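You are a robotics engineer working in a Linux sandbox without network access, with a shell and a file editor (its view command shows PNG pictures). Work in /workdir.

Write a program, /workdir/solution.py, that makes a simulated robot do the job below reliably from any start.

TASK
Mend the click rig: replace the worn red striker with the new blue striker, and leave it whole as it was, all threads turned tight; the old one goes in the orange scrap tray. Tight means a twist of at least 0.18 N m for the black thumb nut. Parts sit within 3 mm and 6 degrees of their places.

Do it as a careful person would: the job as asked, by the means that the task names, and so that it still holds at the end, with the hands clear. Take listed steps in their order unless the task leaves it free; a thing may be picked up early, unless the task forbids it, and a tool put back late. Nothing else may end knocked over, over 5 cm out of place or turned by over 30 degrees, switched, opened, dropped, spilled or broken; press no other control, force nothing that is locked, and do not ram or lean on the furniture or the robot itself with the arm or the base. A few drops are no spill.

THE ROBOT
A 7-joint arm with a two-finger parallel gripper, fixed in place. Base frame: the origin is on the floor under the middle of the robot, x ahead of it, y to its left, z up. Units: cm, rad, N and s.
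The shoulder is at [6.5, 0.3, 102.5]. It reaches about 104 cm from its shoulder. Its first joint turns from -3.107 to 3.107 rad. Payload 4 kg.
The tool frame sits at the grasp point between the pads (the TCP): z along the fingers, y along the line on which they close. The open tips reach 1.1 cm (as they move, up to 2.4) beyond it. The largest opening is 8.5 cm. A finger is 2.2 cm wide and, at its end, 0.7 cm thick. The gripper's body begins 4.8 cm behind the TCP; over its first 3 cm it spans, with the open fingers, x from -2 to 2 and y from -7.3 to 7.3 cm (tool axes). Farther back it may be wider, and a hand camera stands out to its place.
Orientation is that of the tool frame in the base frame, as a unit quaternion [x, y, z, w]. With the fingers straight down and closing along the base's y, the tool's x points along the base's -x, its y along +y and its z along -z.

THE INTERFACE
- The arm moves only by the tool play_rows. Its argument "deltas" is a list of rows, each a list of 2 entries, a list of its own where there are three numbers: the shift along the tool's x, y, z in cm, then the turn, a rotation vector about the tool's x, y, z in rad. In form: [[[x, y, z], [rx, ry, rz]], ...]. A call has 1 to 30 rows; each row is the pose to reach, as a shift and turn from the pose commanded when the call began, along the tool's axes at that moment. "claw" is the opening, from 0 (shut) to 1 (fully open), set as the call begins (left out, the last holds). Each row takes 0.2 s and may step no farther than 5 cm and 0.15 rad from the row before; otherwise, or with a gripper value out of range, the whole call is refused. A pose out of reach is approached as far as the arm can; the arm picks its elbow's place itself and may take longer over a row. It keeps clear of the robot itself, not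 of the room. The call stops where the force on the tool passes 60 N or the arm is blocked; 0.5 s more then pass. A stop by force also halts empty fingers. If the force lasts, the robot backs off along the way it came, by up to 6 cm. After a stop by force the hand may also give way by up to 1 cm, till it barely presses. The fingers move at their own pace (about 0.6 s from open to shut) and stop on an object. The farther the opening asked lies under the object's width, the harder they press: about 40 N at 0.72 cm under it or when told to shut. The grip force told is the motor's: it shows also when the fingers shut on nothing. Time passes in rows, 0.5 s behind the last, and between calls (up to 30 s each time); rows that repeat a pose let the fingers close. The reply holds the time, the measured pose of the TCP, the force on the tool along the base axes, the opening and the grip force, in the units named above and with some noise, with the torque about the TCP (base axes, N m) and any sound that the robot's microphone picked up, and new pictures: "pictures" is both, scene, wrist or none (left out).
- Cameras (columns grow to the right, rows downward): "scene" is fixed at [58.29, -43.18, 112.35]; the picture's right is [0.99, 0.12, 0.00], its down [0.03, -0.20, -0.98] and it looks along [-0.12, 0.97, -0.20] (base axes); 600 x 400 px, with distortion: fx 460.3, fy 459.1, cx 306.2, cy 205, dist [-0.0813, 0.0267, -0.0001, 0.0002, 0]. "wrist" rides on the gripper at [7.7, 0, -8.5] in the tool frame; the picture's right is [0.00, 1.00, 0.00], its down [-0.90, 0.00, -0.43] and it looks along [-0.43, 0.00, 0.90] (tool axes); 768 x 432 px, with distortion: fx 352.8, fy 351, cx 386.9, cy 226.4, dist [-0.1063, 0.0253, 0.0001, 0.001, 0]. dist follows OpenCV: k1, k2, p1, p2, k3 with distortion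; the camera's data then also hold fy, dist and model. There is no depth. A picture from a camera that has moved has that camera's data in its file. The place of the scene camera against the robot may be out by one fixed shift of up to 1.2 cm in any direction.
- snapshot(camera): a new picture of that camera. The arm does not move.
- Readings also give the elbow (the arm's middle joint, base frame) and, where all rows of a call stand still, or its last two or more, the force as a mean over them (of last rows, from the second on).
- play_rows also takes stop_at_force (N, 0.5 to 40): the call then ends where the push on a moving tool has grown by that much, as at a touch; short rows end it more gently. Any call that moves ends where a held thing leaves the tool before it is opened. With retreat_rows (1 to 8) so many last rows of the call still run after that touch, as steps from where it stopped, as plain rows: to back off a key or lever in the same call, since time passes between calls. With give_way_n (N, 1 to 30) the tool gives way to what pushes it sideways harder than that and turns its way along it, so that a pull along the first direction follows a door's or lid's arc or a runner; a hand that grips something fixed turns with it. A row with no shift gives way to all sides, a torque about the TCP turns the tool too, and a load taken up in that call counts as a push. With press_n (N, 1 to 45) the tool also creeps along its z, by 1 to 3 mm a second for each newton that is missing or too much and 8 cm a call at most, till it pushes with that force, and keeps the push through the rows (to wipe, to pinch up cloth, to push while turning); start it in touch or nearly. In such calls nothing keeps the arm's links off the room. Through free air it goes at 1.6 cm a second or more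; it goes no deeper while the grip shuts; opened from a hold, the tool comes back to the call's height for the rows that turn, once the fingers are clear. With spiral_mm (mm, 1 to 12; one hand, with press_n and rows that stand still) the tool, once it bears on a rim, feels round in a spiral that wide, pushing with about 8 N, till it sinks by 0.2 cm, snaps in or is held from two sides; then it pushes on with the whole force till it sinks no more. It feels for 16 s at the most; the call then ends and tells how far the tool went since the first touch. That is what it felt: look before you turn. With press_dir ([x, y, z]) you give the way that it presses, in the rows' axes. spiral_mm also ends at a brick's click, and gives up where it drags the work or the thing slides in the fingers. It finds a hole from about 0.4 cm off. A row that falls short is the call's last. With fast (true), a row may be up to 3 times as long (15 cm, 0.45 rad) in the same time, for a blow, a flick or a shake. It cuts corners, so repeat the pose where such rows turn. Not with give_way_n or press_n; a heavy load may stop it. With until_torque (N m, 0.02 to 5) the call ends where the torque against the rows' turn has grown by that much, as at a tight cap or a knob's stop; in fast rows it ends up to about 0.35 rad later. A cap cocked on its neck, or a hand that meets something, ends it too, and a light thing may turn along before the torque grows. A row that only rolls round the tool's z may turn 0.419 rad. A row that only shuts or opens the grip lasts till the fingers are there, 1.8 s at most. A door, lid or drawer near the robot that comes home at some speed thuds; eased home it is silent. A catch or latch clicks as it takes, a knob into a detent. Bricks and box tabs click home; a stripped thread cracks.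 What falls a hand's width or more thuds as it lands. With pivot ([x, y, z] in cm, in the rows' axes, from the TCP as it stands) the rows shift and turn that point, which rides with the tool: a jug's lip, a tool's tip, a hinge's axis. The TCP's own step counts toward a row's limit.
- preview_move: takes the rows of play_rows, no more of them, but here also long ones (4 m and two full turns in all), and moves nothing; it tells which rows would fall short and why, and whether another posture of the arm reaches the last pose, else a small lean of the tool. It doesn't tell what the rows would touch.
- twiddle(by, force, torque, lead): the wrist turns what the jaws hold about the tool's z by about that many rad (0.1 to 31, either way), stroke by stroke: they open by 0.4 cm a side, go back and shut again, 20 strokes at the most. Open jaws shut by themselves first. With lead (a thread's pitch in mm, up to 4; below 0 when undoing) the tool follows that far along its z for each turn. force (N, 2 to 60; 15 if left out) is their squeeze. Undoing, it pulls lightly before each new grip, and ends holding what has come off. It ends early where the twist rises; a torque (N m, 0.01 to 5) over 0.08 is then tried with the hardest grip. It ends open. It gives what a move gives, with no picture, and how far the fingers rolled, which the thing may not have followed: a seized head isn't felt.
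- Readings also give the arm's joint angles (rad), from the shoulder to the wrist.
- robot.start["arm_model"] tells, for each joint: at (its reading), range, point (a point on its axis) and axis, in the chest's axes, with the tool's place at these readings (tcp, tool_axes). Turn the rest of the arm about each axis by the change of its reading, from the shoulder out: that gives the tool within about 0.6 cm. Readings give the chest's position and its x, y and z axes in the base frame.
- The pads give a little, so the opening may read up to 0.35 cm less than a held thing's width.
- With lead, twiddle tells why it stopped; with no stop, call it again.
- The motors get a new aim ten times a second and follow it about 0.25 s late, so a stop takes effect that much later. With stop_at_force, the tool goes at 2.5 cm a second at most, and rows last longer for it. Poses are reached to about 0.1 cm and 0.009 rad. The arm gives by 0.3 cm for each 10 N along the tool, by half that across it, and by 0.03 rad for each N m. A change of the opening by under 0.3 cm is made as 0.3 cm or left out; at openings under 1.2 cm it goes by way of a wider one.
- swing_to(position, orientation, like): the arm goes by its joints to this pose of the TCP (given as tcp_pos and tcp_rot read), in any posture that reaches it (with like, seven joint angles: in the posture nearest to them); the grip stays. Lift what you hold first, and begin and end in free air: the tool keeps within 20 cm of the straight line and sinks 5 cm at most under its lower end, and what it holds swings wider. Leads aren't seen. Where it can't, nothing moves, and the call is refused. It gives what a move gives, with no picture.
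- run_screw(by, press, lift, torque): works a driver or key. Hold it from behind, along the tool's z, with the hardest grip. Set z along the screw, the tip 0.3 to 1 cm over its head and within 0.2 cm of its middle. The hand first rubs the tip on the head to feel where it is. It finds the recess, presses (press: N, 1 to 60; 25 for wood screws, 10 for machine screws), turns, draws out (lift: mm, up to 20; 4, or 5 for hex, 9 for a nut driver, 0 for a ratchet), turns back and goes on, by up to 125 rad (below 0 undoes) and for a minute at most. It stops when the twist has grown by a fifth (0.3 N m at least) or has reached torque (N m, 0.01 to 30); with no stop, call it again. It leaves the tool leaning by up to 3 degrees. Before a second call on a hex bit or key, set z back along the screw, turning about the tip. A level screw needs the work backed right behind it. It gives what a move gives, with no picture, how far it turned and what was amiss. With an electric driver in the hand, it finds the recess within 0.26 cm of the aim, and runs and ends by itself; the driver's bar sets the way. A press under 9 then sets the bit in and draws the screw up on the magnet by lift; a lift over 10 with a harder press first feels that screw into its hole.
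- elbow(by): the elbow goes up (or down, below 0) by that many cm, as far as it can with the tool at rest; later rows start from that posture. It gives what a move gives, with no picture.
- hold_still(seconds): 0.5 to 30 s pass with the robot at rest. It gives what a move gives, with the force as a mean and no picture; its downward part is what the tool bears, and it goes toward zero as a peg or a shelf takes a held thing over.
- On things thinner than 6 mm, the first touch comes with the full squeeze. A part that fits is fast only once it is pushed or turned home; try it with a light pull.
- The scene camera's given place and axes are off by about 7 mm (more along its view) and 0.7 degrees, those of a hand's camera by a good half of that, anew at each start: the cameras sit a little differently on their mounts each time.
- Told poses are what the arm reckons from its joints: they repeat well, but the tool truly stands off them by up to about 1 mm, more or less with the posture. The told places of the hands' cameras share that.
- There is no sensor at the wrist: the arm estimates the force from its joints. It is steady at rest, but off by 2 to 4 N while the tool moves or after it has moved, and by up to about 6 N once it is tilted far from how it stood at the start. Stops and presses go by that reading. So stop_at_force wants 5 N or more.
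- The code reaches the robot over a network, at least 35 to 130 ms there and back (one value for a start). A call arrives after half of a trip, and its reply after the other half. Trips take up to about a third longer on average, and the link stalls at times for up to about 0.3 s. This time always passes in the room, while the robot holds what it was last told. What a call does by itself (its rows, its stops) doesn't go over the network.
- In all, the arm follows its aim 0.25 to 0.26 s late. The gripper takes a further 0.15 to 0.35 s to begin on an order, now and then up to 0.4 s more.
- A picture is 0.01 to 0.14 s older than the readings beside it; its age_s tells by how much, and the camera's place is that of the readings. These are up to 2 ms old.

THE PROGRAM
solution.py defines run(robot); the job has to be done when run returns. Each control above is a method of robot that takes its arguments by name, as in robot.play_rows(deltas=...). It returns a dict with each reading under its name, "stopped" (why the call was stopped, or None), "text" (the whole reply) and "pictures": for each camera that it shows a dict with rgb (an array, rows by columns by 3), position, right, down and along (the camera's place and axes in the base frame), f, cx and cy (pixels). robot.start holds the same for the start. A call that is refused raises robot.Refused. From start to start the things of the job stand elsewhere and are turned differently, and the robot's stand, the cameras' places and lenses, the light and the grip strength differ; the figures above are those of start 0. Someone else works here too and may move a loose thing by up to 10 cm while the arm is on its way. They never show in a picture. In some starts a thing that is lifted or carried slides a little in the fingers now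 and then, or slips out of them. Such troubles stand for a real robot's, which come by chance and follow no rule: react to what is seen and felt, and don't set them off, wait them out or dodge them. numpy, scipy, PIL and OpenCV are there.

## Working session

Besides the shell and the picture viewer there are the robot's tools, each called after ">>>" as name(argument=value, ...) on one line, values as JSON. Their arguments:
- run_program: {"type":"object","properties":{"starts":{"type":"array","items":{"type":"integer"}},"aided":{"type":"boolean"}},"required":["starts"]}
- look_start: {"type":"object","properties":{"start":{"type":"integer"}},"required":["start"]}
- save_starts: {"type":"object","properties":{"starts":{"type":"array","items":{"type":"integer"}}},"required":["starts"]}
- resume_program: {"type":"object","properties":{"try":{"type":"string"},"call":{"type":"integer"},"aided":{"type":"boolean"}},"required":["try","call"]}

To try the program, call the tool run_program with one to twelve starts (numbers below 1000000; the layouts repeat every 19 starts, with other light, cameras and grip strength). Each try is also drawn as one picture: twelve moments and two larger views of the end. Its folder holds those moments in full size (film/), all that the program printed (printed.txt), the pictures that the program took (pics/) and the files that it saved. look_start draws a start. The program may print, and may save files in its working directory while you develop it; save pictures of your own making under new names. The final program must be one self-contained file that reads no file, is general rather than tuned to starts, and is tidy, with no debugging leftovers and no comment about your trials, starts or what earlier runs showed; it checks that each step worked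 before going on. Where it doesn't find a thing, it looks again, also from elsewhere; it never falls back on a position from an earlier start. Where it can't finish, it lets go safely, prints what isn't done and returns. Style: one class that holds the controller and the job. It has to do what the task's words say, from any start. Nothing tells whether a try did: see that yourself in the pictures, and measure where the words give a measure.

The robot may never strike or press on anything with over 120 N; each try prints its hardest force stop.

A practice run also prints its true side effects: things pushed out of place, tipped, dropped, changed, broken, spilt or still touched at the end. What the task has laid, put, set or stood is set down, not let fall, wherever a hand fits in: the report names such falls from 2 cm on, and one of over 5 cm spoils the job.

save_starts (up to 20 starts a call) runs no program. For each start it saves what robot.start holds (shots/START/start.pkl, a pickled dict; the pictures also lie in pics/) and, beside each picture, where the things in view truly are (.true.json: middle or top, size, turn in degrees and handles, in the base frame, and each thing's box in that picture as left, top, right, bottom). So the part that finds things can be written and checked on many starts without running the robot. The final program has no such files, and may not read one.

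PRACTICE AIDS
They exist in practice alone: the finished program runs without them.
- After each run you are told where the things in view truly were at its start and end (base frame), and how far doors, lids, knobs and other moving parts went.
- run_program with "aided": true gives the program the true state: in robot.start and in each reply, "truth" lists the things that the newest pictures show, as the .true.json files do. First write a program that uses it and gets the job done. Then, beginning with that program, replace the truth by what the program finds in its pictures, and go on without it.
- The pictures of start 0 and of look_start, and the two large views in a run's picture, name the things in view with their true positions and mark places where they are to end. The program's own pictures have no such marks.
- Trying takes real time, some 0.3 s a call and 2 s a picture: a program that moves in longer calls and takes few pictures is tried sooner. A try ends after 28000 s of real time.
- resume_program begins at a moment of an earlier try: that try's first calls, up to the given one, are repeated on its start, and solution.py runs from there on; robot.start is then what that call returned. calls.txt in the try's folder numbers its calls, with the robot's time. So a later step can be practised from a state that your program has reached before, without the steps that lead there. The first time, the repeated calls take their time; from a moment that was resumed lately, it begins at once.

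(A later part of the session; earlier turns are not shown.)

```bash
cd /workdir && sed -n 1,430p src/b_job.py
```

```text
# ---------------------------------------------------------------- parts and room

def new_rest(kind, shape, at, freedom, low=0.15):
    """A way in which a part may come to rest, with what then shows of it, in a level frame under it: its stance.

    at: the part's frame in the stance. freedom: as for fit. low: the height of the finger tips that take it.
    """
    return SimpleNamespace(kind=kind, shape=placed(at, shape), at=at, freedom=freedom, low=low,
                           turns=(0, np.pi) if kind == 'lying' else (0,))


def lying(shape, radius, held_at):
    """A round part on its side, its top towards the stance's x."""
    return new_rest('lying', shape, frame((-held_at, 0, radius)) @ pitch(np.pi / 2), (1, 1, 0, 0, 0, 0.3))


def upturned(shape, height):
    return new_rest('upturned', shape, frame((0, 0, height)) @ pitch(np.pi), (1, 1, 0, 0, 0, 0))


def propped(shape):
    """A long part that rests partly on something else."""
    return new_rest('propped', shape, np.eye(4), (1, 1, 1, 0.2, 0.1, 0.15))


def resting(part, pose):
    """The way in which a part at this pose rests, and its stance."""
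    rest = min(part.rests, key=lambda rest: abs(rest.at[2, 2] - pose[2, 2]))
    return rest, max((pose @ spin(turn) @ inv(rest.at) for turn in rest.turns), key=lambda T: T[2, 2])


def new_part(name, shape, colour, width=0.0, opening=0.0, low=0.0, draw=0.0, squeeze=0.0, offset=0.0, fallen=()):
    """A loose thing, its frame in the middle of its foot.

    width, opening, squeeze: the jaws on it, around it and as asked (soft things are not gripped fully).
    low: the finger tips' height over its foot. draw: how deep it sits in or on its seat.
    offset: how far from its middle a long part is held, so that the camera sees one of its holes.
    fallen: the ways in which it may rest besides standing.
    Filled in later are pose (where it was last), home (its place in the rig), and where it may wait:
    in a socket, or else on the table near a spot. foot is its height over the table as it waits.
    """
    points = np.concatenate([solid for solid, _ in shape])
    hover = max(points[:, 2].max() - low + 2, 4.5 if offset else 3.5)
    standing = new_rest('standing', shape, np.eye(4), (1, 1, 0, 0, 0, 0.15 if points[:, 0].max() > 2 else 0), low)
    return SimpleNamespace(name=name, shape=shape, colour=colour, bounds=(points.min(0), points.max(0)),
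                           width=width, opening=opening, draw=draw, squeeze=squeeze, offset=offset, hover=hover,
                           long=offset > 0, rests=[standing, *fallen],
                           pose=None, home=None, socket=None, spot=None, foot=0.0)


def holds(part, rest):
    """(cost, yaw, tilt, offset) of the tool on a part.

    One that stands is taken from above. One that has fallen over is taken from far over, so that it
    can be turned up; where there is no room for that, it is taken from above and moved first.
    """
    if part.long:
        return [(0, yaw, 0, part.offset) for yaw in (0, np.pi)]
    if rest.kind == 'lying':
        return [(0, np.pi, CAMERA_UP, 0), (0, 0, CAMERA_DOWN, 0)] + [
            (20 + abs(tilt) + abs(offset) / 2, yaw, tilt, offset)
            for yaw, tilt, offset in product((0, np.pi), (0, 0.4, -0.4), (0, 0.6, -0.6))]
    if rest.kind == 'upturned':
        return [(0 if tilt else 20, yaw, tilt, 0) for yaw in YAWS for tilt in (CAMERA_UP, CAMERA_DOWN, 0)]
    return [(6 * tilt, yaw, tilt, 0) for yaw in YAWS for tilt in ((0,) if part.shape is NUT else (0, 0.25, 0.4))]


def hold_on(part, rest, yaw, tilt, offset):
    """The tool's frame in a part's stance, for jaws that close across its axis."""
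    height = rest.low + PAD * np.cos(tilt) + 1.1 * abs(np.sin(tilt))
    pads = spin(yaw) @ frame((offset, 0, height)) @ DOWN @ pitch(tilt)
    return pads @ frame((0, 0, PAD - finger_reach(part.width)))


def squared(grip):
    """A part's frame in the tool's, as the pads leave it: they centre it, but it may slide and pitch between them."""
    turned = np.pi if grip[1, 1] > 0 else 0
    place = grip[0, 3], np.clip(grip[1, 3], -0.08, 0.08), grip[2, 3]
    return frame(place) @ pitch(np.arctan2(-grip[0, 2], -grip[2, 2])) @ DOWN @ spin(turned)


def hand_balls(opening):
    """Fingers, links, palm, camera and wrist as balls (x, y, z, radius) in the tool's frame."""
    tip, half = finger_reach(opening), opening / 2
    balls = [(x, side * (half + 0.35 + 0.15 * back), tip - 0.35 - back, 0.35)
             for x in (-0.75, 0, 0.75) for side in (-1, 1) for back in (0, 0.7, 1.4, 2.1, 2.8)]
    balls += [(x, side * (half + y), z, 1.2) for x in (-0.7, 0.7) for side in (-1, 1)
              for y, z in ((1.3, -2.6), (1.8, -4.5), (2.6, -6.5))]
    balls += [(0, 0, -7, 2.3), (-4.3, 0, -8.7, 2.0), (8, 0, -9.2, 2.0), (5.5, 0, -10.5, 1.2)]
    return np.array(balls + [(0, 0, -z, 4.3 if z < 18 else 5.5) for z in (11.5, 15, 20, 25, 31)])


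def gap(points, pose, bounds):
    """Distances of points from a box, below zero inside it."""
    local = carry(inv(pose), points)
    out = np.maximum(bounds[0] - local, local - bounds[1])
    return np.linalg.norm(np.maximum(out, 0), axis=1) + np.minimum(out.max(1), 0)


WORK_PLACE = np.array([(-45, -28, 0), (45, 20, 0)])
PLATE = np.array([(-12, -5.5, -1), (12, 13.5, 1)])
STAND = np.array([(-1.2, -1.2, -SPARE_Z), (1.2, 1.2, 2.2)])

# Boxes in the rig's frame that the hand keeps out of.
FIXTURES = [np.array(corners, float) for corners in (
    [(-90, -90, -9), (90, 90, 0)],          # table
    [(-90, 17, 0), (90, 90, 27)],           # instruction card
    [(-90, -3, 0), (-50, 90, 27)],          # next work place
    PLATE,
    [(-3.5, -3, 0), (3.5, 10, 5)],          # mouse
    [(-10.2, -1.3, 0), (10.2, 1.3, 6.3)],   # guide
    *([(x - r, -r, 0), (x + r, r, top)]     # posts and their studs
      for x in (-STUD_X, STUD_X) for r, top in ((0.8, BLOCK_Z), (0.4, RIG_TOP))))]

ARM_SPAN, WRIST_BACK, FULL_OPENING, PAD = 72.0, 31.0, 8.5, 0.7
THREAD_PITCH, NUT_TORQUE, NUT_ENTERED = 1.25, 0.4, 0.8

# The two tilts of the tool, a quarter turn apart, at which the hand still clears the table.
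CAMERA_UP, CAMERA_DOWN = 0.9, 0.9 - np.pi / 2

# Sideways shifts with which a part is offered to its seat: three spirals from the middle, each wider than the last.
PROBES = [carry(spin(2.4 * k + count), (0.06 * np.sqrt(k), 0, 0)) for count in (7, 12, 20) for k in range(count)]

# Where else a held part is sought in the fingers: shifts along the tool's x and z, and a pitch.
SLIDES = [(0, 0.6, 0), (0, 0, 0.1), (0, 0, -0.1), (0.7, 0, 0), (-0.7, 0, 0), (0, 0, 0.3), (0, 0, -0.3)]


class RigMender:
    """Moves the arm and does the job. InterruptedError ends one attempt at a step; RuntimeError ends the job."""

    def __init__(self, robot):
        self.robot = robot
        self.arm = robot.start['arm_model']
        self.chest = np.eye(4)
        self.chest[:3, :3] = np.array(robot.start['chest axes'], float).T
        self.chest[:3, 3] = robot.start['chest position']
        self.shoulder = carry(self.chest, self.arm['point'][1])
        self.read(robot.start)
        self.aim = self.tool
        self.mount = np.eye(4)
        self.rig = self.held = self.grip = None

        fallen = lying(KNOB + COLLAR[1:], 1.355, 1.3), upturned(COLLAR + KNOB, 1.58)
        self.nuts = [new_part(f'{side} thumb nut', NUT, 'black', 2.8, 4.4, 0.35, 1.6, fallen=fallen)
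                     for side in ('left', 'right')]
        self.bar = new_part('clamp bar', BAR, 'yellow', 2.4, 4.0, 0.13, 2.2, offset=2.0, fallen=[propped(BAR)])
        self.block = new_part('coil block', BLOCK, 'white', 3.2, 5.0, 0.7, 4.8, offset=2.0, fallen=[propped(BLOCK)])
        self.buffer, self.good_buffer = (
            new_part(name, BUFFER, 'orange', 1.6, 3.4, 0.25, 0.9, squeeze=0.8, fallen=[lying(BUFFER[1:], 0.79, 0.9)])
            for name in ('buffer', 'other buffer'))
        self.worn, self.spare, self.good = (
            new_part(f'{name} striker', striker_shape(colour), colour, 1.6, 3.4, 3.6, 2.2,
                     fallen=[lying(lying_striker_shape(colour), 0.77, 4.3)])
            for name, colour in (('worn', 'red'), ('new', 'blue'), ('other', 'blue')))
        self.tray = new_part('scrap tray', TRAY, 'orange')
        self.parts = self.nuts + [self.bar, self.block, self.buffer, self.good_buffer,
                                  self.worn, self.spare, self.good, self.tray]

    # ------------------------------------------------------------ the arm

    def read(self, reply):
        self.tool = frame(reply['tcp_pos'], Rotation.from_quat(reply['tcp_rot']).as_rotvec())
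        self.width = reply['width']
        self.stopped = reply.get('stopped') or ''

    def follow_load(self):
        """Keep the held part's pose up to date, and notice when it has gone."""
        part = self.held
        if part:
            part.pose = self.tool @ self.grip
            if 'left the tool' in self.stopped or self.width < part.width - 0.65:
                self.held = None
                raise InterruptedError(f'the {part.name} slipped out of the fingers')

    def held_upright(self):
        """Whether the held part's top is towards the palm."""
        return self.grip[2, 2] < -0.85

    def forward(self, joints):
        T = np.eye(4)
        T[:3, :3], T[:3, 3] = np.array(self.arm['tool_axes']).T, self.arm['tcp']
        for k in reversed(range(7)):
            turn = frame(self.arm['point'][k], np.array(self.arm['axis'][k]) * (joints[k] - self.arm['at'][k]))
            T = turn @ frame(-np.array(self.arm['point'][k])) @ T
        return self.chest @ T

    def wrist_from_shoulder(self, goal):
        return carry(goal, (0, 0, -WRIST_BACK)) - self.shoulder

    def posture(self, goal):
        """Joint angles for a tool pose, elbow up and away from all limits, or None."""
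        wrist = self.wrist_from_shoulder(goal)
        if np.linalg.norm(wrist) > ARM_SPAN + 0.9:
            return None
        bearing = np.arctan2(wrist[1], wrist[0])

        def misfit(joints):
            T = self.forward(joints)
            return np.r_[T[:3, 3] - goal[:3, 3], 30 * rotvec(T @ inv(goal)), 3 * joints[2]]

        solved = least_squares(misfit, (bearing, 0.6, 0, 1.3, 0, 1.2, wrap(heading(goal) - bearing)), method='lm')
        low, high = np.array(self.arm['range']).T
        fits = solved.cost < 0.01 and np.all((solved.x > low + 0.08) & (solved.x < high - 0.08)) and solved.x[5] > 0.3
        return solved.x if fits else None

    def within_reach(self, goal):
        """The pose, drawn level towards the shoulder as far as the arm needs."""
        wrist = self.wrist_from_shoulder(goal)
        room = np.sqrt(max(ARM_SPAN ** 2 - wrist[2] ** 2, 0)) / np.hypot(*wrist[:2])
        return moved(goal, np.r_[wrist[:2] * min(room - 1, 0), 0])

    def line(self, goal, step=3.0, rest=1, **options):
        """Go straight to a pose; tell whether the tool got there unhindered."""
        while True:
            way = inv(self.aim) @ goal
            shift, turn = way[:3, 3], rotvec(way)
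            count = int(np.ceil(max(np.linalg.norm(shift) / step, np.linalg.norm(turn) / 0.12, 1)))
            shares = [k / count for k in range(1, min(count, 30 - rest) + 1)]
            shares += [1.0] * rest if shares[-1] == 1 else []
            rows = [[(shift * share).tolist(), (turn * share).tolist()] for share in shares]
            self.read(self.robot.play_rows(deltas=rows, **options))
            share = shares[-1]
            if "row's line" in self.stopped:
                share = (inv(self.aim) @ self.tool)[:3, 3] @ shift / max(shift @ shift, 1e-9)
            self.aim = self.aim @ frame(shift * share, turn * share)
            if apart(self.aim, self.tool) > 0.6 or 'measured one' in self.stopped:
                self.aim = self.tool
            self.follow_load()
            if self.stopped or share == 1:
                return not self.stopped

    def must_go(self, goal, **options):
        if not self.line(goal, **options):
            raise InterruptedError('the arm met something on its way')

    def swing(self, goal):
        """Go to a pose by the joints; tell whether the arm had a way there."""
        joints = self.posture(goal)
        if joints is None:
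            return False
        try:
            self.read(self.robot.swing_to(position=goal[:3, 3].tolist(), like=joints.tolist(),
                                          orientation=Rotation.from_matrix(goal[:3, :3]).as_quat().tolist()))
        except self.robot.Refused:
            return False
        self.aim = self.tool if self.stopped else goal
        self.follow_load()
        if self.stopped:
            raise InterruptedError('the arm met something on its way')
        return True

    def over(self, goal):
        """The pose above this one at which hand and load pass over the rig."""
        hang = 3.5 if not self.held else max(3.5, np.linalg.norm(self.grip[:3, 3]))
        return self.within_reach(raised(goal, max(self.rig[2, 3] + RIG_TOP + hang + 3 - goal[2, 3], 0)))

    def cross_to(self, goal):
        """Rise and swing over a pose, by way of an upright hand if need be; tell whether the arm had a way."""
        above = self.over(self.aim)
        if above[2, 3] > self.aim[2, 3] + 0.3:
            self.must_go(above, rest=0)
        above = self.over(goal)
        upright = self.within_reach(frame(above[:3, 3], (0, 0, heading(above))) @ DOWN)
        return self.swing(above) or (self.swing(upright) and self.swing(above))

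    def travel(self, goal):
        """Up, across and down to a pose."""
        if not self.cross_to(goal):
            raise InterruptedError('the arm has no way to a pose')
        if apart(goal, self.aim) > 0.01:
            self.must_go(goal, step=2.0)
        else:
            self.read(self.robot.hold_still(seconds=0.5))

    def jaws(self, width):
        self.line(self.aim, rest=0, claw=width / FULL_OPENING)

    def feel(self, goal, force=6, step=0.2):
        """Creep towards a pose; tell whether something was touched on the way."""
        return not self.line(goal, step=step, rest=0, stop_at_force=force)

    def twiddle(self, angle, **options):
        """Turn a nut along its thread; give how far the fingers rolled."""
        reply = self.robot.twiddle(by=angle, lead=np.copysign(THREAD_PITCH, angle), force=30, **options)
        self.read(reply)
        self.aim = self.tool
        if self.width < 1:
            raise InterruptedError('the nut is not between the fingers')
        return reply['fingers rolled']

    # ------------------------------------------------------------ room for the hand

    def known(self, *but):
        """The things whose poses are known, but for these."""
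        return [part for part in self.parts if part.pose is not None and not any(part is other for other in but)]

    def obstacles(self, *but):
        boxes = [(self.rig, bounds) for bounds in FIXTURES] + [(part.pose, part.bounds) for part in self.known(*but)]
        return boxes + ([] if self.spare.socket is None else [(self.spare.socket, STAND)])

    def ranked(self, options, opening, boxes, lift):
        """Of (cost, tool pose) options, those that the arm can reach and rise from, the roomiest first."""
        balls, free = hand_balls(opening), []
        for cost, goal in options:
            points = carry(goal, balls[:, :3])
            room = np.array([(gap(points, pose, bounds) - balls[:, 3]).min() for pose, bounds in boxes])
            if room.min() > -0.15:
                free.append((cost + (np.maximum(1 - room, 0) ** 2).sum(), len(free), goal))
        for _, _, goal in sorted(free):
            if all(self.posture(pose) is not None for pose in (goal, raised(goal, lift), self.over(goal))):
                yield goal

    def twist(self, goal):
        """How far the tool is turned from pointing its camera along the rig, as a cost."""
        return 0.15 * abs(wrap(heading(goal) - heading(self.rig)))

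    def plan_grip(self, part, pose):
        """The tool's pose for taking a part that rests at this pose, or None."""
        rest, stance = resting(part, pose)
        goals = [(cost, stance @ hold_on(part, rest, *hold)) for cost, *hold in holds(part, rest)]
        options = [(cost + self.twist(goal), goal) for cost, goal in goals]
        return next(self.ranked(options, part.opening, self.obstacles(part), max(part.hover, part.draw + 1)), None)

    def plan_place(self, part, stance, rest):
        """The held part's pose as it rests at a stance, a round one turned so that the hand has room; or None.

        Leaning fingers may touch down a little before the part. One that is not yet standing is
        laid so that a leaning hand can take it again.
        """
        early = 0.0 if self.held_upright() else 0.5
        goals = [raised(stance, early) @ spin(yaw) @ rest.at @ spin(turn) @ inv(self.grip)
                 for yaw in (YAWS[:1] if part.long else YAWS) for turn in rest.turns]
        options = [(self.twist(goal), goal) for goal in goals]
        for goal in self.ranked(options, part.opening, self.obstacles(part), part.draw + 1):
            pose = raised(goal, -early) @ self.grip
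            if rest is part.rests[0]:
                return pose
            again = self.plan_grip(part, pose)
            if again is not None and again[2, 2] > -0.9:
                return pose
        return None

    def plan_scrap(self):
        """Tool poses that put the held striker's tip on the tray's floor while it leans far over or lies."""
        options, leans = [], (0.7, 0.9, 1.05) if self.held_upright() else (np.pi / 2,)
        for yaw, lean, turn in product(YAWS, leans, (0, np.pi)):
            pose = self.tray.pose @ spin(yaw) @ frame((3, 0, TRAY_FLOOR + 0.25)) @ pitch(-lean) @ spin(turn)
            options.append((np.sin(yaw) ** 2 - 3 * lean, pose @ inv(self.grip)))
        return self.ranked(options, self.worn.opening, self.obstacles(self.worn, self.tray), 4)

    # ------------------------------------------------------------ seeing

    def look(self):
        view = make_view(self.robot.snapshot(camera='wrist')['pictures']['wrist'])
        view.eye = view.told @ self.mount
        view.hand = [carry(self.tool, solid) for solid in finger_solids(self.width)]
        return view

    def lookout(self, x, y, yaw=0.0, height=24.0):
        """A pose for looking down on the table, in the rig's frame."""
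        return self.within_reach(self.rig @ frame((x, y, height), (0, 0, yaw)) @ DOWN)

    def blockers(self, part, pose, shape):
        """Solids that may stand between the camera and a part of this pose and shape."""
        top = max(carry(pose, solid)[:, 2].max() for solid, _ in shape) - self.rig[2, 3]
        studs = [carry(self.rig, drum(0.4 if top > BLOCK_Z else 0.8, (top, RIG_TOP), x)) for x in (-STUD_X, STUD_X)]
        solids = [carry(other.pose, solid) for other in self.known(part, self.tray)
                  for solid, colour in other.shape if colour != 'hole']
        return (studs if top < RIG_TOP - 0.5 else []) + [
            solid for solid in solids if solid[:, 2].max() > self.rig[2, 3] + top - 0.3]

    def match(self, view, part, guess, shape, freedom):
        """The fit of a part's shape near a guess, if the picture bears it out."""
        found = fit([view], guess, shape, freedom, self.blockers(part, guess, shape), reaches=(12, 6, 3, 2.5))
        return found if found.match > 0.6 and found.count >= (40 if part.long else 10) else None

    def near_seat(self, part):
        if part.pose is None or part.home is None:
            return False
        x, y, z = (inv(part.home) @ part.pose)[:3, 3]
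        return np.hypot(x, y) < 1.0 and z > -1

    def on_seat(self, view, part, height=0.0):
        """The part's pose, if the picture shows it about this high over its seat; its very home, if it is there."""
        shape = KNOB if part.shape is NUT else part.shape
        found = self.match(view, part, raised(part.home, height), shape, (0.03, 0.03, 0.4, 0, 0, 0))
        return found and (part.home if apart(found.pose, part.home) < 0.22 else found.pose)

    def levels(self, part):
        """What a part may rest on: (pose, bounds, height of its top)."""
        boxes = [(self.rig, WORK_PLACE)]
        if part.home is not None:
            boxes += [(self.rig, PLATE)] + [(other.pose, other.bounds) for other in self.known(part) if other.long]
        return [(pose, bounds, pose[2, 3] + bounds[1][2]) for pose, bounds in boxes]

    def marks(self, view, part, size, height):
        """Place and heading of each patch of a part's colour and size at this height, or of each pair of its holes."""
        if part.colour == 'white':
            return [span(pair)[:2] for pair in hole_pairs(view, height, 2 * STUD_X)]
        found = [span(on_level(view, patch, height)) for patch in colour_patches(view, part.colour)]
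        return [(place, yaw) for place, yaw, length in found if 0.6 * size[0] < length < 1.5 * np.linalg.norm(size)]

    def guesses(self, view, part, rest):
        """Rough stances for a part that rests this way: where it was last, and where the picture has marks of it."""
        was, last = (None, self.rig) if part.pose is None else resting(part, part.pose)
        body = next(solid for solid, colour in rest.shape if colour == part.colour)
        size = np.ptp(np.concatenate([solid for solid, _ in rest.shape]), axis=0)
        size[0], turn = np.ptp(body[:, 0]), heading(last)
        if rest.kind == 'propped' and was:
            yield last
        for pose, bounds, level in self.levels(part):
            level += {'standing': part.foot, 'propped': 0.5}.get(rest.kind, 0)
            stances = [frame((*last[:2, 3], level), (0, 0, turn))] if was is rest and not self.near_seat(part) else []
            for place, yaw in self.marks(view, part, size, level + body[:, 2].mean()):
                yaws = [turn + wrap(yaw - turn, np.pi) if size[0] > 1.2 * size[1] else turn]
                stances += [frame(place, (0, 0, yaw)) @ frame(-body.mean(0))
                            for yaw in (yaw + YAWS[::3] if rest.kind == 'lying' else yaws)]
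            for stance in stances:
                local = (inv(pose) @ stance)[:2, 3]
                if np.all((local > bounds[0][:2]) & (local < bounds[1][:2])):
                    yield stance

    def sight(self, view, part):
        """A part's pose in this picture: on its seat, as it was last, or however else it is best borne out."""
        for height in np.arange(0, part.draw + 0.1, 0.8) if self.near_seat(part) else ():
            pose = self.on_seat(view, part, height)
            if pose is not None:
                return pose
```

```bash
cd /workdir && sed -n 431,860p src/b_job.py
```

```text
        was, last = (part.rests[0], self.rig) if part.pose is None else resting(part, part.pose)
        best, most = None, 0
        for rest in sorted(part.rests, key=lambda rest: rest is not was):
            guesses = sorted(self.guesses(view, part, rest), key=lambda guess: round(apart(guess, last), 2))
            for k, guess in enumerate(guesses[:32 if rest.kind == 'lying' else 8]):
                found = self.match(view, part, guess, rest.shape, rest.freedom)
                if not found or (rest is not part.rests[0] and (found.match < 0.7 or found.count < 13)):
                    continue
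                pose, expected = found.pose @ rest.at, rest is was and k == 0
                if any(other.colour == part.colour and apart(other.pose, pose) < 1.2
                       for other in self.known(part, self.tray)):
                    continue
                if expected and found.match > 0.85:
                    return pose
                score = (2 * found.count - found.sought) * (1 if expected or rest is part.rests[0] else 0.7)
                if score > most:
                    best, most = pose, score
        return best

    def find(self, part):
        """Look for a part from above where it was last, then from all round the rig."""
        places = [(x, y) for y in (-17, -6, 6) for x in (-24, -8, 8, 24)]
        if part.pose is not None:
            x, y, _ = (inv(self.rig) @ part.pose)[:3, 3]
            places = [(x + 2, y), (x + 9, y - 5)] + sorted(places, key=lambda p: np.hypot(p[0] - x, p[1] - y))
        for k, (x, y) in enumerate(places):
            if not self.cross_to(self.lookout(x, y, height=24 if k == 0 else 29)):
                continue
            if k > 0 and not self.held:
                self.jaws(FULL_OPENING)
            self.read(self.robot.hold_still(seconds=0.5))
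            pose = self.sight(self.look(), part)
            if pose is not None:
                part.pose = pose
                return
        raise RuntimeError(f'the {part.name} is nowhere to be seen')

    def see_grip(self):
        """Measure how the held part lies in the fingers; False if the picture shows it nowhere near as thought."""
        part, view = self.held, self.look()
        pads = frame((0, 0, finger_reach(part.width) - PAD))
        squash = np.diag([1, min(self.width / part.width, 1) if part.squeeze else 1, 1, 1])
        start, shape = self.tool @ pads, placed(squash @ inv(pads) @ self.grip, part.shape)
        blockers = self.blockers(part, start, shape)

        def measure(guess, sink=0.3, tip=0.05):
            freedom = (0.3, 0.03, sink, 0, tip, 0.01 * part.long)
            return fit([view], guess, shape, freedom, blockers, reaches=(14, 7, 3, 2.5))

        found, slid = measure(start, 0, 0), measure(start)
        if found.sought < 12:
            return True
        corners = np.concatenate([solid for solid, _ in shape])
        differs = np.linalg.norm(carry(slid.pose, corners) - carry(found.pose, corners), axis=1).max() > 0.25
        if (differs and found.sought > 25) or found.match < min(slid.match - 0.15, 0.7):
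            found = slid
        if found.match < 0.6:
            found = max((measure(start @ frame((x, 0, z)) @ pitch(tip)) for x, z, tip in SLIDES), key=lambda f: f.match)
            if found.match < 0.7:
                return False
        self.grip = squared(inv(self.tool) @ found.pose @ inv(pads) @ self.grip)
        part.pose = self.tool @ self.grip
        return True

    def find_rig(self):
        """The rig's rough pose from the scene camera, or else from the hand's camera as the arm looks around."""
        found = spot_rig(make_view(self.robot.start['pictures']['scene']))
        for bearing in (0, 0.8, -0.8, 1.6, -1.6):
            if not found and self.swing(moved(spin(bearing) @ frame((45, 0, 10)) @ DOWN, self.shoulder)):
                scene = make_view(self.robot.snapshot(camera='scene')['pictures']['scene'])
                found = spot_rig(scene) or spot_rig(self.look())
        if not found:
            raise RuntimeError('the rig is nowhere to be seen')
        self.rig = found.pose

    def touch_bar(self):
        """How much higher the clamp bar's top is felt than it was seen."""
        self.jaws(0)
        top, heights = self.rig @ frame((0, 0, BAR_TOP + finger_reach(0))) @ DOWN, []
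        self.must_go(raised(top, 3))
        for _ in range(4):
            if self.feel(raised(top, -3), 5):
                heights.append(self.tool[2, 3] - top[2, 3])
            self.must_go(raised(self.aim, 0.8))
            if len(heights) > 1 and abs(heights[-1] - heights[-2]) < 0.06:
                return np.mean(heights[-2:])
        raise InterruptedError('the clamp bar cannot be felt')

    def survey(self):
        """Fix the rig's pose and the camera's seat on the hand, from all round and by a touch on the bar."""
        self.mount, views = np.eye(4), []
        self.find_rig()
        for x, y, yaw, height in ((2, -12, 0, 36), (2, 0, 0, 29), (0, 1, np.pi / 2, 25), (-3, 0, np.pi, 25),
                                  (-7, 0, 0, 23), (11, 0, 0, 23), (3, 0, 0, 22.7)):
            if self.swing(self.lookout(x, y, yaw, height)):
                self.read(self.robot.hold_still(seconds=0.5))
                views.append(self.look())
            if 0 < len(views) <= 2:
                found = fit(views[-1:], self.rig, RIG, (3, 3, 3, 0, 0, 0.1), reaches=(64, 32, 16, 8, 4))
                found = found if found.match > 0.62 else spot_rig(views[-1])
                if not found and len(views) == 2:
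                    raise InterruptedError('the rig cannot be made out from close by')
                self.rig = found.pose if found else self.rig
        mount_freedom = (1, 1, 1, 0.02, 0.02, 0.02)
        found = fit(views, self.rig, RIG, (1, 1, 1, 0, 0, 0.05), (), mount_freedom, (48, 24, 12, 6, 3))
        if len(views) < 5 or found.match < 0.7:
            raise InterruptedError('the pictures of the rig do not agree')
        self.rig = found.pose
        error = self.touch_bar()
        self.rig = raised(self.rig, error)
        self.mount = inv(views[0].told) @ raised(views[0].told @ found.mount, error)
        for view in views:
            view.eye = view.told @ self.mount
        found = fit(views, self.rig, RIG, (1, 1, 0, 0, 0, 0.05), (), mount_freedom, (6, 3, 2.5))
        self.rig, self.mount = found.pose, self.mount @ found.mount
        for view in views:
            view.eye = view.told @ self.mount
        self.take_stock(views)

    def take_stock(self, views):
        """Note the places of the upper parts, and find the tray and the spare striker."""
        for part, place, spot in ((self.nuts[0], (-STUD_X, 0, NUT_Z), (-24, -11.5)),
                                  (self.nuts[1], (STUD_X, 0, NUT_Z), (18, -11.5)),
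                                  (self.bar, (0, 0, BAR_Z), (0, -18.5)), (self.block, (0, 0, BLOCK_Z), (0, -11.5))):
            part.pose = part.home = self.rig @ frame(place)
            part.spot = spot
        self.spare.foot = SPARE_Z
        for part in (self.tray, self.spare):
            part.pose = next((pose for pose in (self.sight(view, part) for view in views) if pose is not None), None)
            self.find(part)
        self.spare.socket = self.spare.pose

    def tell_strikers(self):
        """See which of the two strikers is the red one."""
        for y in (-10, -16, -6):
            self.travel(self.lookout(2, y))
            view = self.look()
            red = likeness(view.rgb, 'red')
            bodies = [carry(self.rig, drum(0.6, (STRIKER_Z + 2.4, STRIKER_Z + 5), x)) for x in (-STRIKER_X, STRIKER_X)]
            left, right = (red[covered(view, [body], 0)].mean() for body in bodies)
            if abs(left - right) > 0.2:
                break
        else:
            raise RuntimeError('no red striker is to be seen in the rig')
        side = -STRIKER_X if left > right else STRIKER_X
        for part, x, z in ((self.worn, side, STRIKER_Z), (self.buffer, side, BUFFER_Z),
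                           (self.good, -side, STRIKER_Z), (self.good_buffer, -side, BUFFER_Z)):
            part.pose = part.home = self.rig @ frame((x, 0, z))
        self.spare.home = self.worn.socket = self.worn.home
        self.buffer.spot = self.worn.spot = self.spare.spot = (-15, -11.5)

    def confirm(self, part):
        """Make sure that a part just let go sits in its place, if need be by a second look from higher up."""
        if self.on_seat(self.look(), part) is not part.home:
            self.find(part)
            if part.pose is not part.home:
                raise InterruptedError(f'the {part.name} does not sit right')
        part.pose = part.home

    def in_tray(self):
        """Whether the red striker is seen to lie in the tray."""
        self.find(self.tray)
        view = self.look()
        for patch in colour_patches(view, 'red'):
            middle, _, length = span(on_level(view, patch, self.rig[2, 3] + TRAY_FLOOR + 0.8))
            if length > 2 and gap(middle[None], self.tray.pose, self.tray.bounds)[0] < -0.3:
                return True
        return False

    # ------------------------------------------------------------ handling

    def reach_for(self, part):
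        """Bring the open jaws around a part, after a last look from close by."""
        self.jaws(part.opening)
        for _ in range(4):
            goal = self.plan_grip(part, part.pose)
            if goal is None:
                raise InterruptedError(f'there is no room to take the {part.name}')
            self.travel(raised(goal, part.hover))
            pose = self.sight(self.look(), part)
            if pose is None:
                raise InterruptedError(f'the {part.name} is no longer where it was seen')
            shift, part.pose = pose @ inv(part.pose), pose
            if apart(shift @ goal, goal) < 0.6 and np.linalg.norm(rotvec(shift)) < 0.15:
                goal = shift @ goal
                self.must_go(raised(goal, part.hover - 0.8), step=0.4, rest=0)
                if not self.line(goal, step=0.4, rest=2, stop_at_force=10) and apart(self.tool, goal) > 0.3:
                    raise InterruptedError(f'the fingers met something beside the {part.name}')
                return
        raise InterruptedError(f'the {part.name} does not keep still')

    def unscrew(self):
        """Turn the nut between the jaws until it is off its thread and held."""
        options = {}
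        for _ in range(7):
            self.twiddle(-31, **options)
            if 'come off' in self.stopped:
                return
            options = {'torque': 1.0} if self.stopped else {}

    def pick(self, part):
        """Take a part that has just been found, a nut off its thread, and draw it clear."""
        self.reach_for(part)
        grip, seated = inv(self.tool) @ part.pose, self.near_seat(part)
        if part.foot and part.pose[2, 2] > 0.9 and not seated:
            part.socket, seated = part.pose, True
        if part.shape is NUT and seated:
            self.unscrew()
        else:
            self.jaws(part.squeeze)
        if not -0.6 < self.width - part.width < 0.3:
            raise InterruptedError(f'the fingers missed the {part.name}')
        self.held, self.grip = part, squared(grip)
        part.pose = self.tool @ self.grip
        if part.long and not seated and not self.see_grip():
            self.held = None
            raise InterruptedError(f'the {part.name} is not between the fingers as it should be')
        self.must_go(raised(self.aim, part.draw + 1 if seated else 1), step=0.3, rest=0, stop_at_force=20)

    def release(self):
        part, self.held = self.held, None
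        self.jaws(part.opening)
        self.must_go(raised(self.aim, part.hover), step=0.8)

    def spots(self, part):
        """Places on the table in front of the rig, clear of all that is known, the handiest first."""
        low, high = part.bounds
        plan = box(np.linspace(low[0], high[0], 9), (low[1], high[1]), [0.5])
        boxes = self.obstacles(part)[1:]
        for x, y in sorted(product(range(-24, 25, 3), (-11.5, -15, -18.5)),
                           key=lambda p: np.hypot(p[0] - part.spot[0], p[1] - part.spot[1])):
            pose = self.rig @ frame((x, y, 0))
            if min(gap(carry(pose, plan), *entry).min() for entry in boxes) > 3.5:
                yield pose

    def free_place(self, part):
        """A pose on the table for the held part, as upright as the grip allows, and seen to be bare if possible."""
        low, high = part.bounds
        patch = box(np.arange(low[0] - 1.5, high[0] + 1.5, 0.3), np.arange(low[1] - 2, high[1] + 2, 0.3), [0])
        aside, poses = self.rig[:3, 1] * (13 if part.long else 0), []
        for rest in part.rests if part.socket is None else part.rests[1:]:
            for spot in self.spots(part):
                pose = self.plan_place(part, spot, rest)
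                if pose is not None and len(poses) < 12:
                    poses.append(pose)
                    self.travel(self.over(moved(pose @ inv(self.grip), aside)))
                    if is_bare(self.look(), carry(spot, patch), [carry(part.pose, solid) for solid, _ in part.shape]):
                        return pose
            if poses:
                return poses[0]
        raise RuntimeError(f'there is no free place for the {part.name}')

    def park(self, part):
        """Set the held part down in its socket, or on the table."""
        if part.socket is not None and self.plan_place(part, part.socket, part.rests[0]) is not None:
            self.seat(part, part.socket, part.draw)
        else:
            pose = self.free_place(part)
            self.travel(raised(pose, 3.5) @ inv(self.grip))
            self.see_grip()
            self.must_go(raised(pose, 1.5) @ inv(self.grip), step=0.4, rest=0, stop_at_force=10)
            if not self.feel(raised(pose, -1.5) @ inv(self.grip)):
                raise InterruptedError(f'the table is not felt under the {part.name}')
            part.pose = pose
        self.release()

    def seat(self, part, place, depth):
        """Lower the held part into or onto its seat; where it meets a rim, lift it a little and try close by.

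        The last rim of a long part is the step on the studs. A harder push is only given well below that.
        """
        pose = self.plan_place(part, place, part.rests[0])
        if pose is None:
            raise InterruptedError(f'there is no room to seat the {part.name}')
        rim = self.rig[2, 3] + BAR_TOP - pose[2, 3] if part.long else depth
        slack, start = min(0.45 * rim, 1.0), depth + 0.6

        def height():
            return part.pose[2, 3] - pose[2, 3]

        self.travel(raised(pose, depth + 2.5) @ inv(self.grip))
        for shift in PROBES:
            if not self.see_grip():
                raise InterruptedError(f'the {part.name} has shifted in the fingers')
            goal = moved(pose, shift) @ inv(self.grip)
            self.line(raised(goal, start), step=0.4, rest=2, stop_at_force=10)
            self.feel(raised(goal, -0.7), step=0.1)
            if 0.3 < height() < rim - 0.6:
                self.feel(raised(goal, -0.7), 12)
            if height() < slack and self.see_grip() and -0.45 < height() < slack:
                return
            if height() < 0:
                break
            start = max(height(), rim) + 0.4
            self.must_go(raised(self.aim, start - height()), step=0.4, rest=0)
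        raise InterruptedError(f'the {part.name} would not go on its seat')

    def regroup(self):
        """Get the hand empty and clear."""
        if self.held:
            try:
                self.line(raised(self.aim, 2), step=0.5, stop_at_force=20)
                self.park(self.held)
            except InterruptedError as trouble:
                print(f'while setting down: {trouble}')
        if not self.held:
            self.jaws(max(self.width, 3.4))
            self.line(raised(self.aim, 2), step=0.5, stop_at_force=20)

    def attempt(self, step, *arguments):
        """Do a step, starting it anew after a slip, a miss or a part that has been moved."""
        for _ in range(6):
            try:
                return step(*arguments)
            except InterruptedError as trouble:
                print(f'trying again: {trouble}')
                self.regroup()
        raise RuntimeError('the same step went wrong again and again')

    # ------------------------------------------------------------ the job

    def take(self, part):
        if self.held is not part:
            self.find(part)
            self.pick(part)

    def fetch(self, part):
        """Take a part from above; one that has fallen over is first stood up, a quarter turn at a time."""
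        for _ in range(6):
            self.take(part)
            if self.held_upright():
                return
            self.park(part)
        raise InterruptedError(f'the {part.name} cannot be stood up')

    def take_off(self, part):
        self.take(part)
        self.park(part)

    def put_on(self, part):
        self.fetch(part)
        self.seat(part, part.home, part.draw)
        self.release()
        self.confirm(part)

    def screw_on(self, nut):
        """Start a nut on its stud and turn it until the twist holds, with the fingers no longer rolling."""
        self.fetch(nut)
        self.seat(nut, raised(nut.home, NUT_ENTERED), nut.draw - NUT_ENTERED)
        self.held = None
        for _ in range(7):
            if self.twiddle(31, torque=NUT_TORQUE) < 0.3 and 'torque asked' in self.stopped:
                break
        else:
            raise InterruptedError(f'the {nut.name} does not tighten')
        self.must_go(raised(self.aim, 3.5), step=0.8)
        self.confirm(nut)

    def lay_in_tray(self):
        """Lower the held striker until it touches the tray's floor; tell whether the tray was still there."""
        self.find(self.tray)
        self.see_grip()
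        goal = next((goal for goal in self.plan_scrap() if self.cross_to(goal)), None)
        if goal is None:
            raise InterruptedError('there is no room to reach into the tray')
        self.must_go(raised(goal, 4), step=2.0)
        found = self.match(self.look(), self.tray, self.tray.pose, TRAY, self.tray.rests[0].freedom)
        if not found or apart(found.pose, self.tray.pose) > 0.8:
            return False
        self.must_go(raised(goal, 1.5), step=0.4, rest=0, stop_at_force=10)
        self.feel(raised(goal, -0.3), 5)
        return True

    def scrap(self, striker):
        """Lay the striker in the tray, unless it has come to lie there at an earlier attempt."""
        if self.held or self.near_seat(striker) or not self.in_tray():
            self.take(striker)
            if not any(self.lay_in_tray() for _ in range(4)):
                raise InterruptedError('the tray does not keep still')
            self.release()
            if not self.in_tray():
                raise InterruptedError('the worn striker is not in the tray')
        striker.pose = None

    def steps(self):
        """The job, step by step: (words, method, arguments)."""
        upper = self.nuts + [self.bar, self.block]
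        return ([('find the rig, the tray and the new striker', self.survey, ())]
                + [(f'take off the {part.name}', self.take_off, (part,)) for part in upper]
                + [('tell the worn striker from the good one', self.tell_strikers, ()),
                   ('take off the buffer', self.take_off, (self.buffer,)),
                   ('lay the worn striker in the tray', self.scrap, (self.worn,))]
                + [(f'put on the {part.name}', self.put_on, (part,))
                   for part in (self.spare, self.buffer, self.block, self.bar)]
                + [(f'tighten the {nut.name}', self.screw_on, (nut,)) for nut in self.nuts])

    def withdraw(self):
        """End with the hand empty and well above the rig."""
        try:
            if self.held:
                self.regroup()
            if self.rig is not None:
                self.cross_to(self.lookout(0, -10, height=28))
        except (InterruptedError, RuntimeError) as trouble:
            print(f'could not withdraw: {trouble}')

    def mend(self):
        left = self.steps()
        try:
            while left:
                self.attempt(left[0][1], *left[0][2])
                left.pop(0)
        except (RuntimeError, self.robot.Refused) as trouble:
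            print(f'stopped: {trouble}. Not done: ' + '; '.join(words for words, _, _ in left))
        self.withdraw()
        if not left:
            print('the rig is mended and the worn striker lies in the tray')


def run(robot):
    RigMender(robot).mend()
```

```bash
cd /workdir && cat src/c_dev.py dev/x4.py dev/L.py dev/res.py dev/drops.py
```

```text
import pickle, time, traceback
np.set_printoptions(precision=2, suppress=True, linewidth=200)
TRACE = open('trace.txt', 'w')
def T(*a): print(*a, file=TRACE, flush=True)
class Spy:
    def __init__(s, robot):
        s._r = robot; s.start = robot.start; s.Refused = robot.Refused; s.log = [('start', {}, robot.start)]; s.m = None; s.states = []; s.truth = robot.start.get('truth', [])
    def __getattr__(s, name):
        def call(**kw):
            try: r = getattr(s._r, name)(**kw)
            except s.Refused as e:
                T(f'!!! refused {name}: {str(e)[:150]}'); raise
            s.log.append((name, kw, r)); n = len(s.log) - 1; m = s.m
            if name == 'snapshot':
                s.truth = r.get('truth', []); T(f'[{n}] snap {kw["camera"]}'); return r
            if m.rig is not None:
                tool = inv(m.rig) @ frame(r['tcp_pos'], Rotation.from_quat(r['tcp_rot']).as_rotvec())
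                opts = ' '.join(f'{k}={v:.2f}' for k, v in kw.items() if isinstance(v, (int, float)))
                more = [l for l in r['text'].split('\n') if l.split(':')[0] not in ('time', 'tcp_pos', 'tcp_rot', 'force', 'mean force', 'torque', 'width', 'finger_force', 'elbow', 'chest position', 'chest axes', 'joint angles', 'strokes', "joints allow a turn about the tool's z of")]
                more = ' | '.join(more).replace(": the force on the tool changed by as much as was asked; the commanded pose now lies on the row's line, as far along as the tool got", ' TOUCH')
                T(f"[{n}] {name[:5]} t={r['time']} {tool[:3, 3]} y{np.degrees(heading(tool)):.1f} w={r['width']} Fz={r['force'][2]} {opts} {more[:260]}")
            return r
        return call
def truth_near(spy, pose, part):
    mid = carry(pose, (0, 0, {'black': 0.78}.get(part.colour, part.bounds[1][2] / 2)))
    c = [(np.linalg.norm(np.array(t['centre']) - mid), k) for k, t in enumerate(spy.truth) if 'centre' in t and part.name.split()[-1] in t['name']]
    if not c: return ''
    t = spy.truth[min(c)[1]]
    return f"err {spy.m.rig[:3, :3].T @ (mid - t['centre'])} tilt {t.get('tilt')}"
_fit = fit
def fit(views, *a, **k):
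    f = _fit(views, *a, **k); T(f'      fit m{f.match:.2f} n{f.count}'); return f
def instrument(spy, m):
    def wrap_(name, after=None):
        f = getattr(m, name)
        def g(*a):
            if after is None: T(f'--- {name} {getattr(a[0], "name", "") if a else ""}')
            try: r = f(*a)
            except InterruptedError as e:
                if after is None: T(f'!!! {name}: {e}')
                raise
            if after: after(r, *a)
            return r
        setattr(m, name, g)
    for n in ('find', 'pick', 'park', 'seat', 'confirm', 'regroup', 'release'): wrap_(n)
    loc = lambda P: f'{(inv(m.rig) @ P)[:3, 3]} y{np.degrees(heading(inv(m.rig) @ P)):.1f}'
    wrap_('sight', lambda r, v, p, *a: T(f'    sight {p.name}', None if r is None else resting(p, r)[0].kind + ' ' + loc(resting(p, r)[1]) + f' up{r[2, 2]:.3f} ' + truth_near(spy, r, p)))
    wrap_('on_seat', lambda r, v, p, *a: T(f'    on_seat {p.name}', None if r is None else loc(r) + ' ' + truth_near(spy, r, p)))
    def sg(r):
        d = lambda G: f'{G[:3, 3]} p{np.degrees(np.arctan2(-G[0, 2], -G[2, 2])):.1f}'
        T('    grip', r, d(m.grip), truth_near(spy, m.tool @ m.grip, m.held))
    wrap_('see_grip', sg)
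    at_ = m.attempt
    def attempt(step, *a):
        k = len(spy.states); T(f'=== step {k} {step.__name__} {a[0].name if a else ""} call {len(spy.log) - 1}')
        spy.states.append((len(spy.log) - 1, pickle.dumps({k: v for k, v in vars(m).items() if k != 'robot' and not callable(v)})))
        return at_(step, *a)
    m.attempt = attempt
    def sv(r):
        T('RIG', np.round(m.rig[:3, 3], 3).tolist(), np.degrees(heading(m.rig)).round(3), 'mount', m.mount[:3, 3], rotvec(m.mount) * 1000)
        spy.cal = (m.rig, m.mount)
    wrap_('survey', sv)
AFTER = lambda m: None
_Mender, _run = RigMender, run
def run(robot):
    global RigMender
    spy = Spy(robot); spy.cal = None
    def make(r):
        spy.m = _Mender(r); instrument(spy, spy.m); return spy.m
    RigMender = make
    try: _run(spy); AFTER(spy.m)
    except Exception:
        T(traceback.format_exc()); raise
    finally:
        pickle.dump((spy.log, spy.cal), open('log.pkl', 'wb')); pickle.dump(spy.states, open('states.pkl', 'wb'))

_instrument = instrument
def instrument(spy, m):
    _instrument(spy, m)
    rng = np.random.default_rng(int(spy.start['pictures']['scene']['rgb'].astype(np.int64).sum()))
    steps = rng.choice([1, 2, 3, 4, 6, 7, 8, 9, 10, 11, 12, 13], 3, replace=False, p=np.array([2, 2, 1, 2, 2, 2, 3, 2, 1, 2, 1, 1]) / 21)
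    left = {int(k): rng.uniform(3, 45) for k in steps}; T('DROPS', left)
    def hook(name):
        f = getattr(m, name)
        def g(goal, *a, **k):
            step = len(spy.states) - 1
            if m.held is not None and step in left:
                d = apart(goal, m.aim)
                if d > left[step]:
                    way = inv(m.aim) @ goal; share = left.pop(step) / d
                    f(m.aim @ frame(way[:3, 3] * share, rotvec(way) * share), *a, **k)
                    T('>>> DROP', m.held.name, (inv(m.rig) @ m.held.pose)[:3, 3])
                    spy.play_rows(deltas=[[[0, 0, 0], [0, 0, 0]]], claw=(m.width + 0.5) / 8.5)
                    m.jaws(0)
                else:
                    left[step] -= d
            return f(goal, *a, **k)
        setattr(m, name, g)
    hook('line'); hook('swing')
import sys,pickle,time,json; sys.path[:0]=['/workdir/dev']
exec(open('/workdir/src/a_vision.py').read()+open('/workdir/src/b_job.py').read())
from geo import rigframe
from mont import mont
np.set_printoptions(precision=2, suppress=True, linewidth=170)
def rig(s):
    o,Q=rigframe(s%19); T=np.eye(4); T[:3,:3]=Q; T[:3,3]=o+[0,0,75]; return T
class Log:
    def __init__(s,run):
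        s.L,s.cal=pickle.load(open(f'/workdir/runs/{run}/log.pkl','rb')); s.start=int(run.split('start')[1]); s.true=rig(s.start)
        s.rig,s.mount=s.cal if s.cal else (s.true,np.eye(4)); s.snaps=[i for i,x in enumerate(s.L) if x[0]=='snapshot']
    def state(s,i):
        while s.L[i][0]=='snapshot': i-=1
        r=s.L[i][2]; return frame(r['tcp_pos'],Rotation.from_quat(r['tcp_rot']).as_rotvec()),r['width']
    def view(s,i,mount=None):
        v=make_view(s.L[i][2]['pictures']['wrist']); v.eye=v.told@(s.mount if mount is None else mount); v.tool,v.width=s.state(i)
        v.hand=[carry(v.tool,x) for x in finger_solids(v.width)]; v.truth=s.L[i][2].get('truth',[]); return v
    def im(s,i,crop=None,k=1,cam=None):
        p=s.L[i][2]['pictures']; a=p[cam or next(iter(p))]['rgb'][:,:,::-1].copy()
        if crop: a=a[crop[1]:crop[3],crop[0]:crop[2]]
        a=cv2.resize(a,None,fx=k,fy=k,interpolation=cv2.INTER_CUBIC); cv2.putText(a,f'{s.start}:{i}',(3,16),0,0.6,(0,0,255),2); return a
def draw(v,items,k=2,crop=None,label=None):
    im=cv2.resize(np.clip(v.rgb[:,:,::-1],0,255).astype(np.uint8),None,fx=k,fy=k,interpolation=cv2.INTER_CUBIC)
    for pose,shape in items:
        for p,n,c in outlines(v,pose,shape):
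            for u in project(v,carry(pose,p)): cv2.circle(im,(int((u[0]+.5)*k),int((u[1]+.5)*k)),1,(255,0,255),-1)
    if crop: im=im[crop[1]*k:crop[3]*k,crop[0]*k:crop[2]*k].copy()
    if label is not None: cv2.putText(im,str(label),(3,16),0,0.6,(0,0,255),2)
    return im
class _R: pass
def mender(lg,run,step):
    r=_R(); r.start=lg.L[0][2]; m=RigMender(r)
    v=pickle.loads(pickle.load(open(f'/workdir/runs/{run}/states.pkl','rb'))[step][1])
    m.rig,m.mount=v['rig'],v['mount']
    for p,q in zip(m.parts,v['parts']): p.pose,p.home,p.socket,p.foot,p.spot=q.pose,q.home,q.socket,q.foot,q.spot or p.spot
    return m
def verbose(m):
    f=m.match
    def g(view,part,guess,shape,freedom):
        found=fit([view],guess,shape,freedom,m.blockers(part,guess,shape),reaches=(12,6,3,2.5))
        kind=[r.kind for r in part.rests if r.shape is shape]; P=inv(m.rig)@found.pose
        if found.match>0.5: print('     ',kind,P[:3,3],f'y{np.degrees(heading(P)):.0f} m{found.match:.2f} n{found.count} score {2*found.count-found.sought}')
        return found if found.match>0.6 and found.count>=(40 if part.long else 10) else None
    m.match=g
def say(m,p,pose):
    if pose is None: return None
    r,S=resting(p,pose); S=inv(m.rig)@S; return f'{r.kind} {S[:3,3]} y{np.degrees(heading(S)):.0f} up{pose[2,2]:.3f}'
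"""usage: res.py RUN STEP body.py -> builds solution.py that runs body(m, spy) from RUN's state at STEP"""
import sys,pickle,numpy as np
run,step=sys.argv[1],int(sys.argv[2])
call,blob=pickle.load(open(f'/workdir/runs/{run}/states.pkl','rb'))[step]
v=pickle.loads(blob); ls=lambda a: None if a is None else np.array(a).tolist()
arm={k:ls(x) for k,x in v['arm'].items() if not isinstance(x,str)}
parts={p.name:dict(pose='home' if p.pose is not None and p.pose is p.home else ls(p.pose),home=ls(p.home),socket=ls(p.socket),spot=p.spot,foot=p.foot) for p in v['parts']}
src=''.join(open(f'/workdir/src/{f}').read() for f in ('a_vision.py','b_job.py','c_dev.py'))
src+=f'''
ARM={arm!r}; STATE={dict(rig=ls(v['rig']),mount=ls(v['mount']),aim=ls(v['aim']),tool=ls(v['tool']))!r}; PARTS={parts!r}; WIDTH={v['width']}
{open(sys.argv[3]).read()}
def run(robot):
    robot.start['arm_model']=ARM
    if 'tcp_pos' not in robot.start or 'chest axes' not in robot.start: robot.start.update(robot.hold_still(seconds=0.5))
    spy=Spy(robot); m=spy.m=_Mender(spy); instrument(spy,m)
    for k,x in STATE.items(): setattr(m,k,np.array(x))
    for p in m.parts:
        d=PARTS[p.name]; arr=lambda a: None if a is None else np.array(a)
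        p.home,p.socket,p.foot=arr(d['home']),arr(d['socket']),d['foot']; p.spot=d['spot'] or p.spot
        p.pose=p.home if d['pose']=='home' else arr(d['pose'])
    try: body(m,spy)
    except Exception: T(traceback.format_exc())
    pickle.dump((spy.log,(m.rig,m.mount)),open('log.pkl','wb')); pickle.dump(spy.states, open('states.pkl', 'wb'))
'''
open('/workdir/solution.py','w').write(src); print('resume at call',call)
import sys,re,glob
for f in sorted(glob.glob(f'/workdir/runs/{sys.argv[1]}_start*/trace.txt')):
    L=open(f).read().split('\n'); print('##',f.split('/')[-2]); on=False; snap=None; seen=[]; none=0
    for l in L:
        m=re.match(r'\[(\d+)\] snap',l)
        if m: snap=m[1]
        if l.startswith('>>> DROP') or ('slipped' in l and not on): on=True; n=0; print(re.sub(' +',' ',l)); continue
        if l.startswith('=== step'): on=False
        if on and 'sight' in l and 'tray' not in l:
            if l.endswith('None'): none+=1; first=snap if none==1 else first; continue
            n+=1
            if n<=int(sys.argv[2]): print('  ',(f'({none} None from {first})' if none else ''),snap,re.sub(' +',' ',re.sub(r'.*?(standing|lying|upturned)',r'\1',l)))
            none=0
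    if none: print('  ',none,'None from',first)
```

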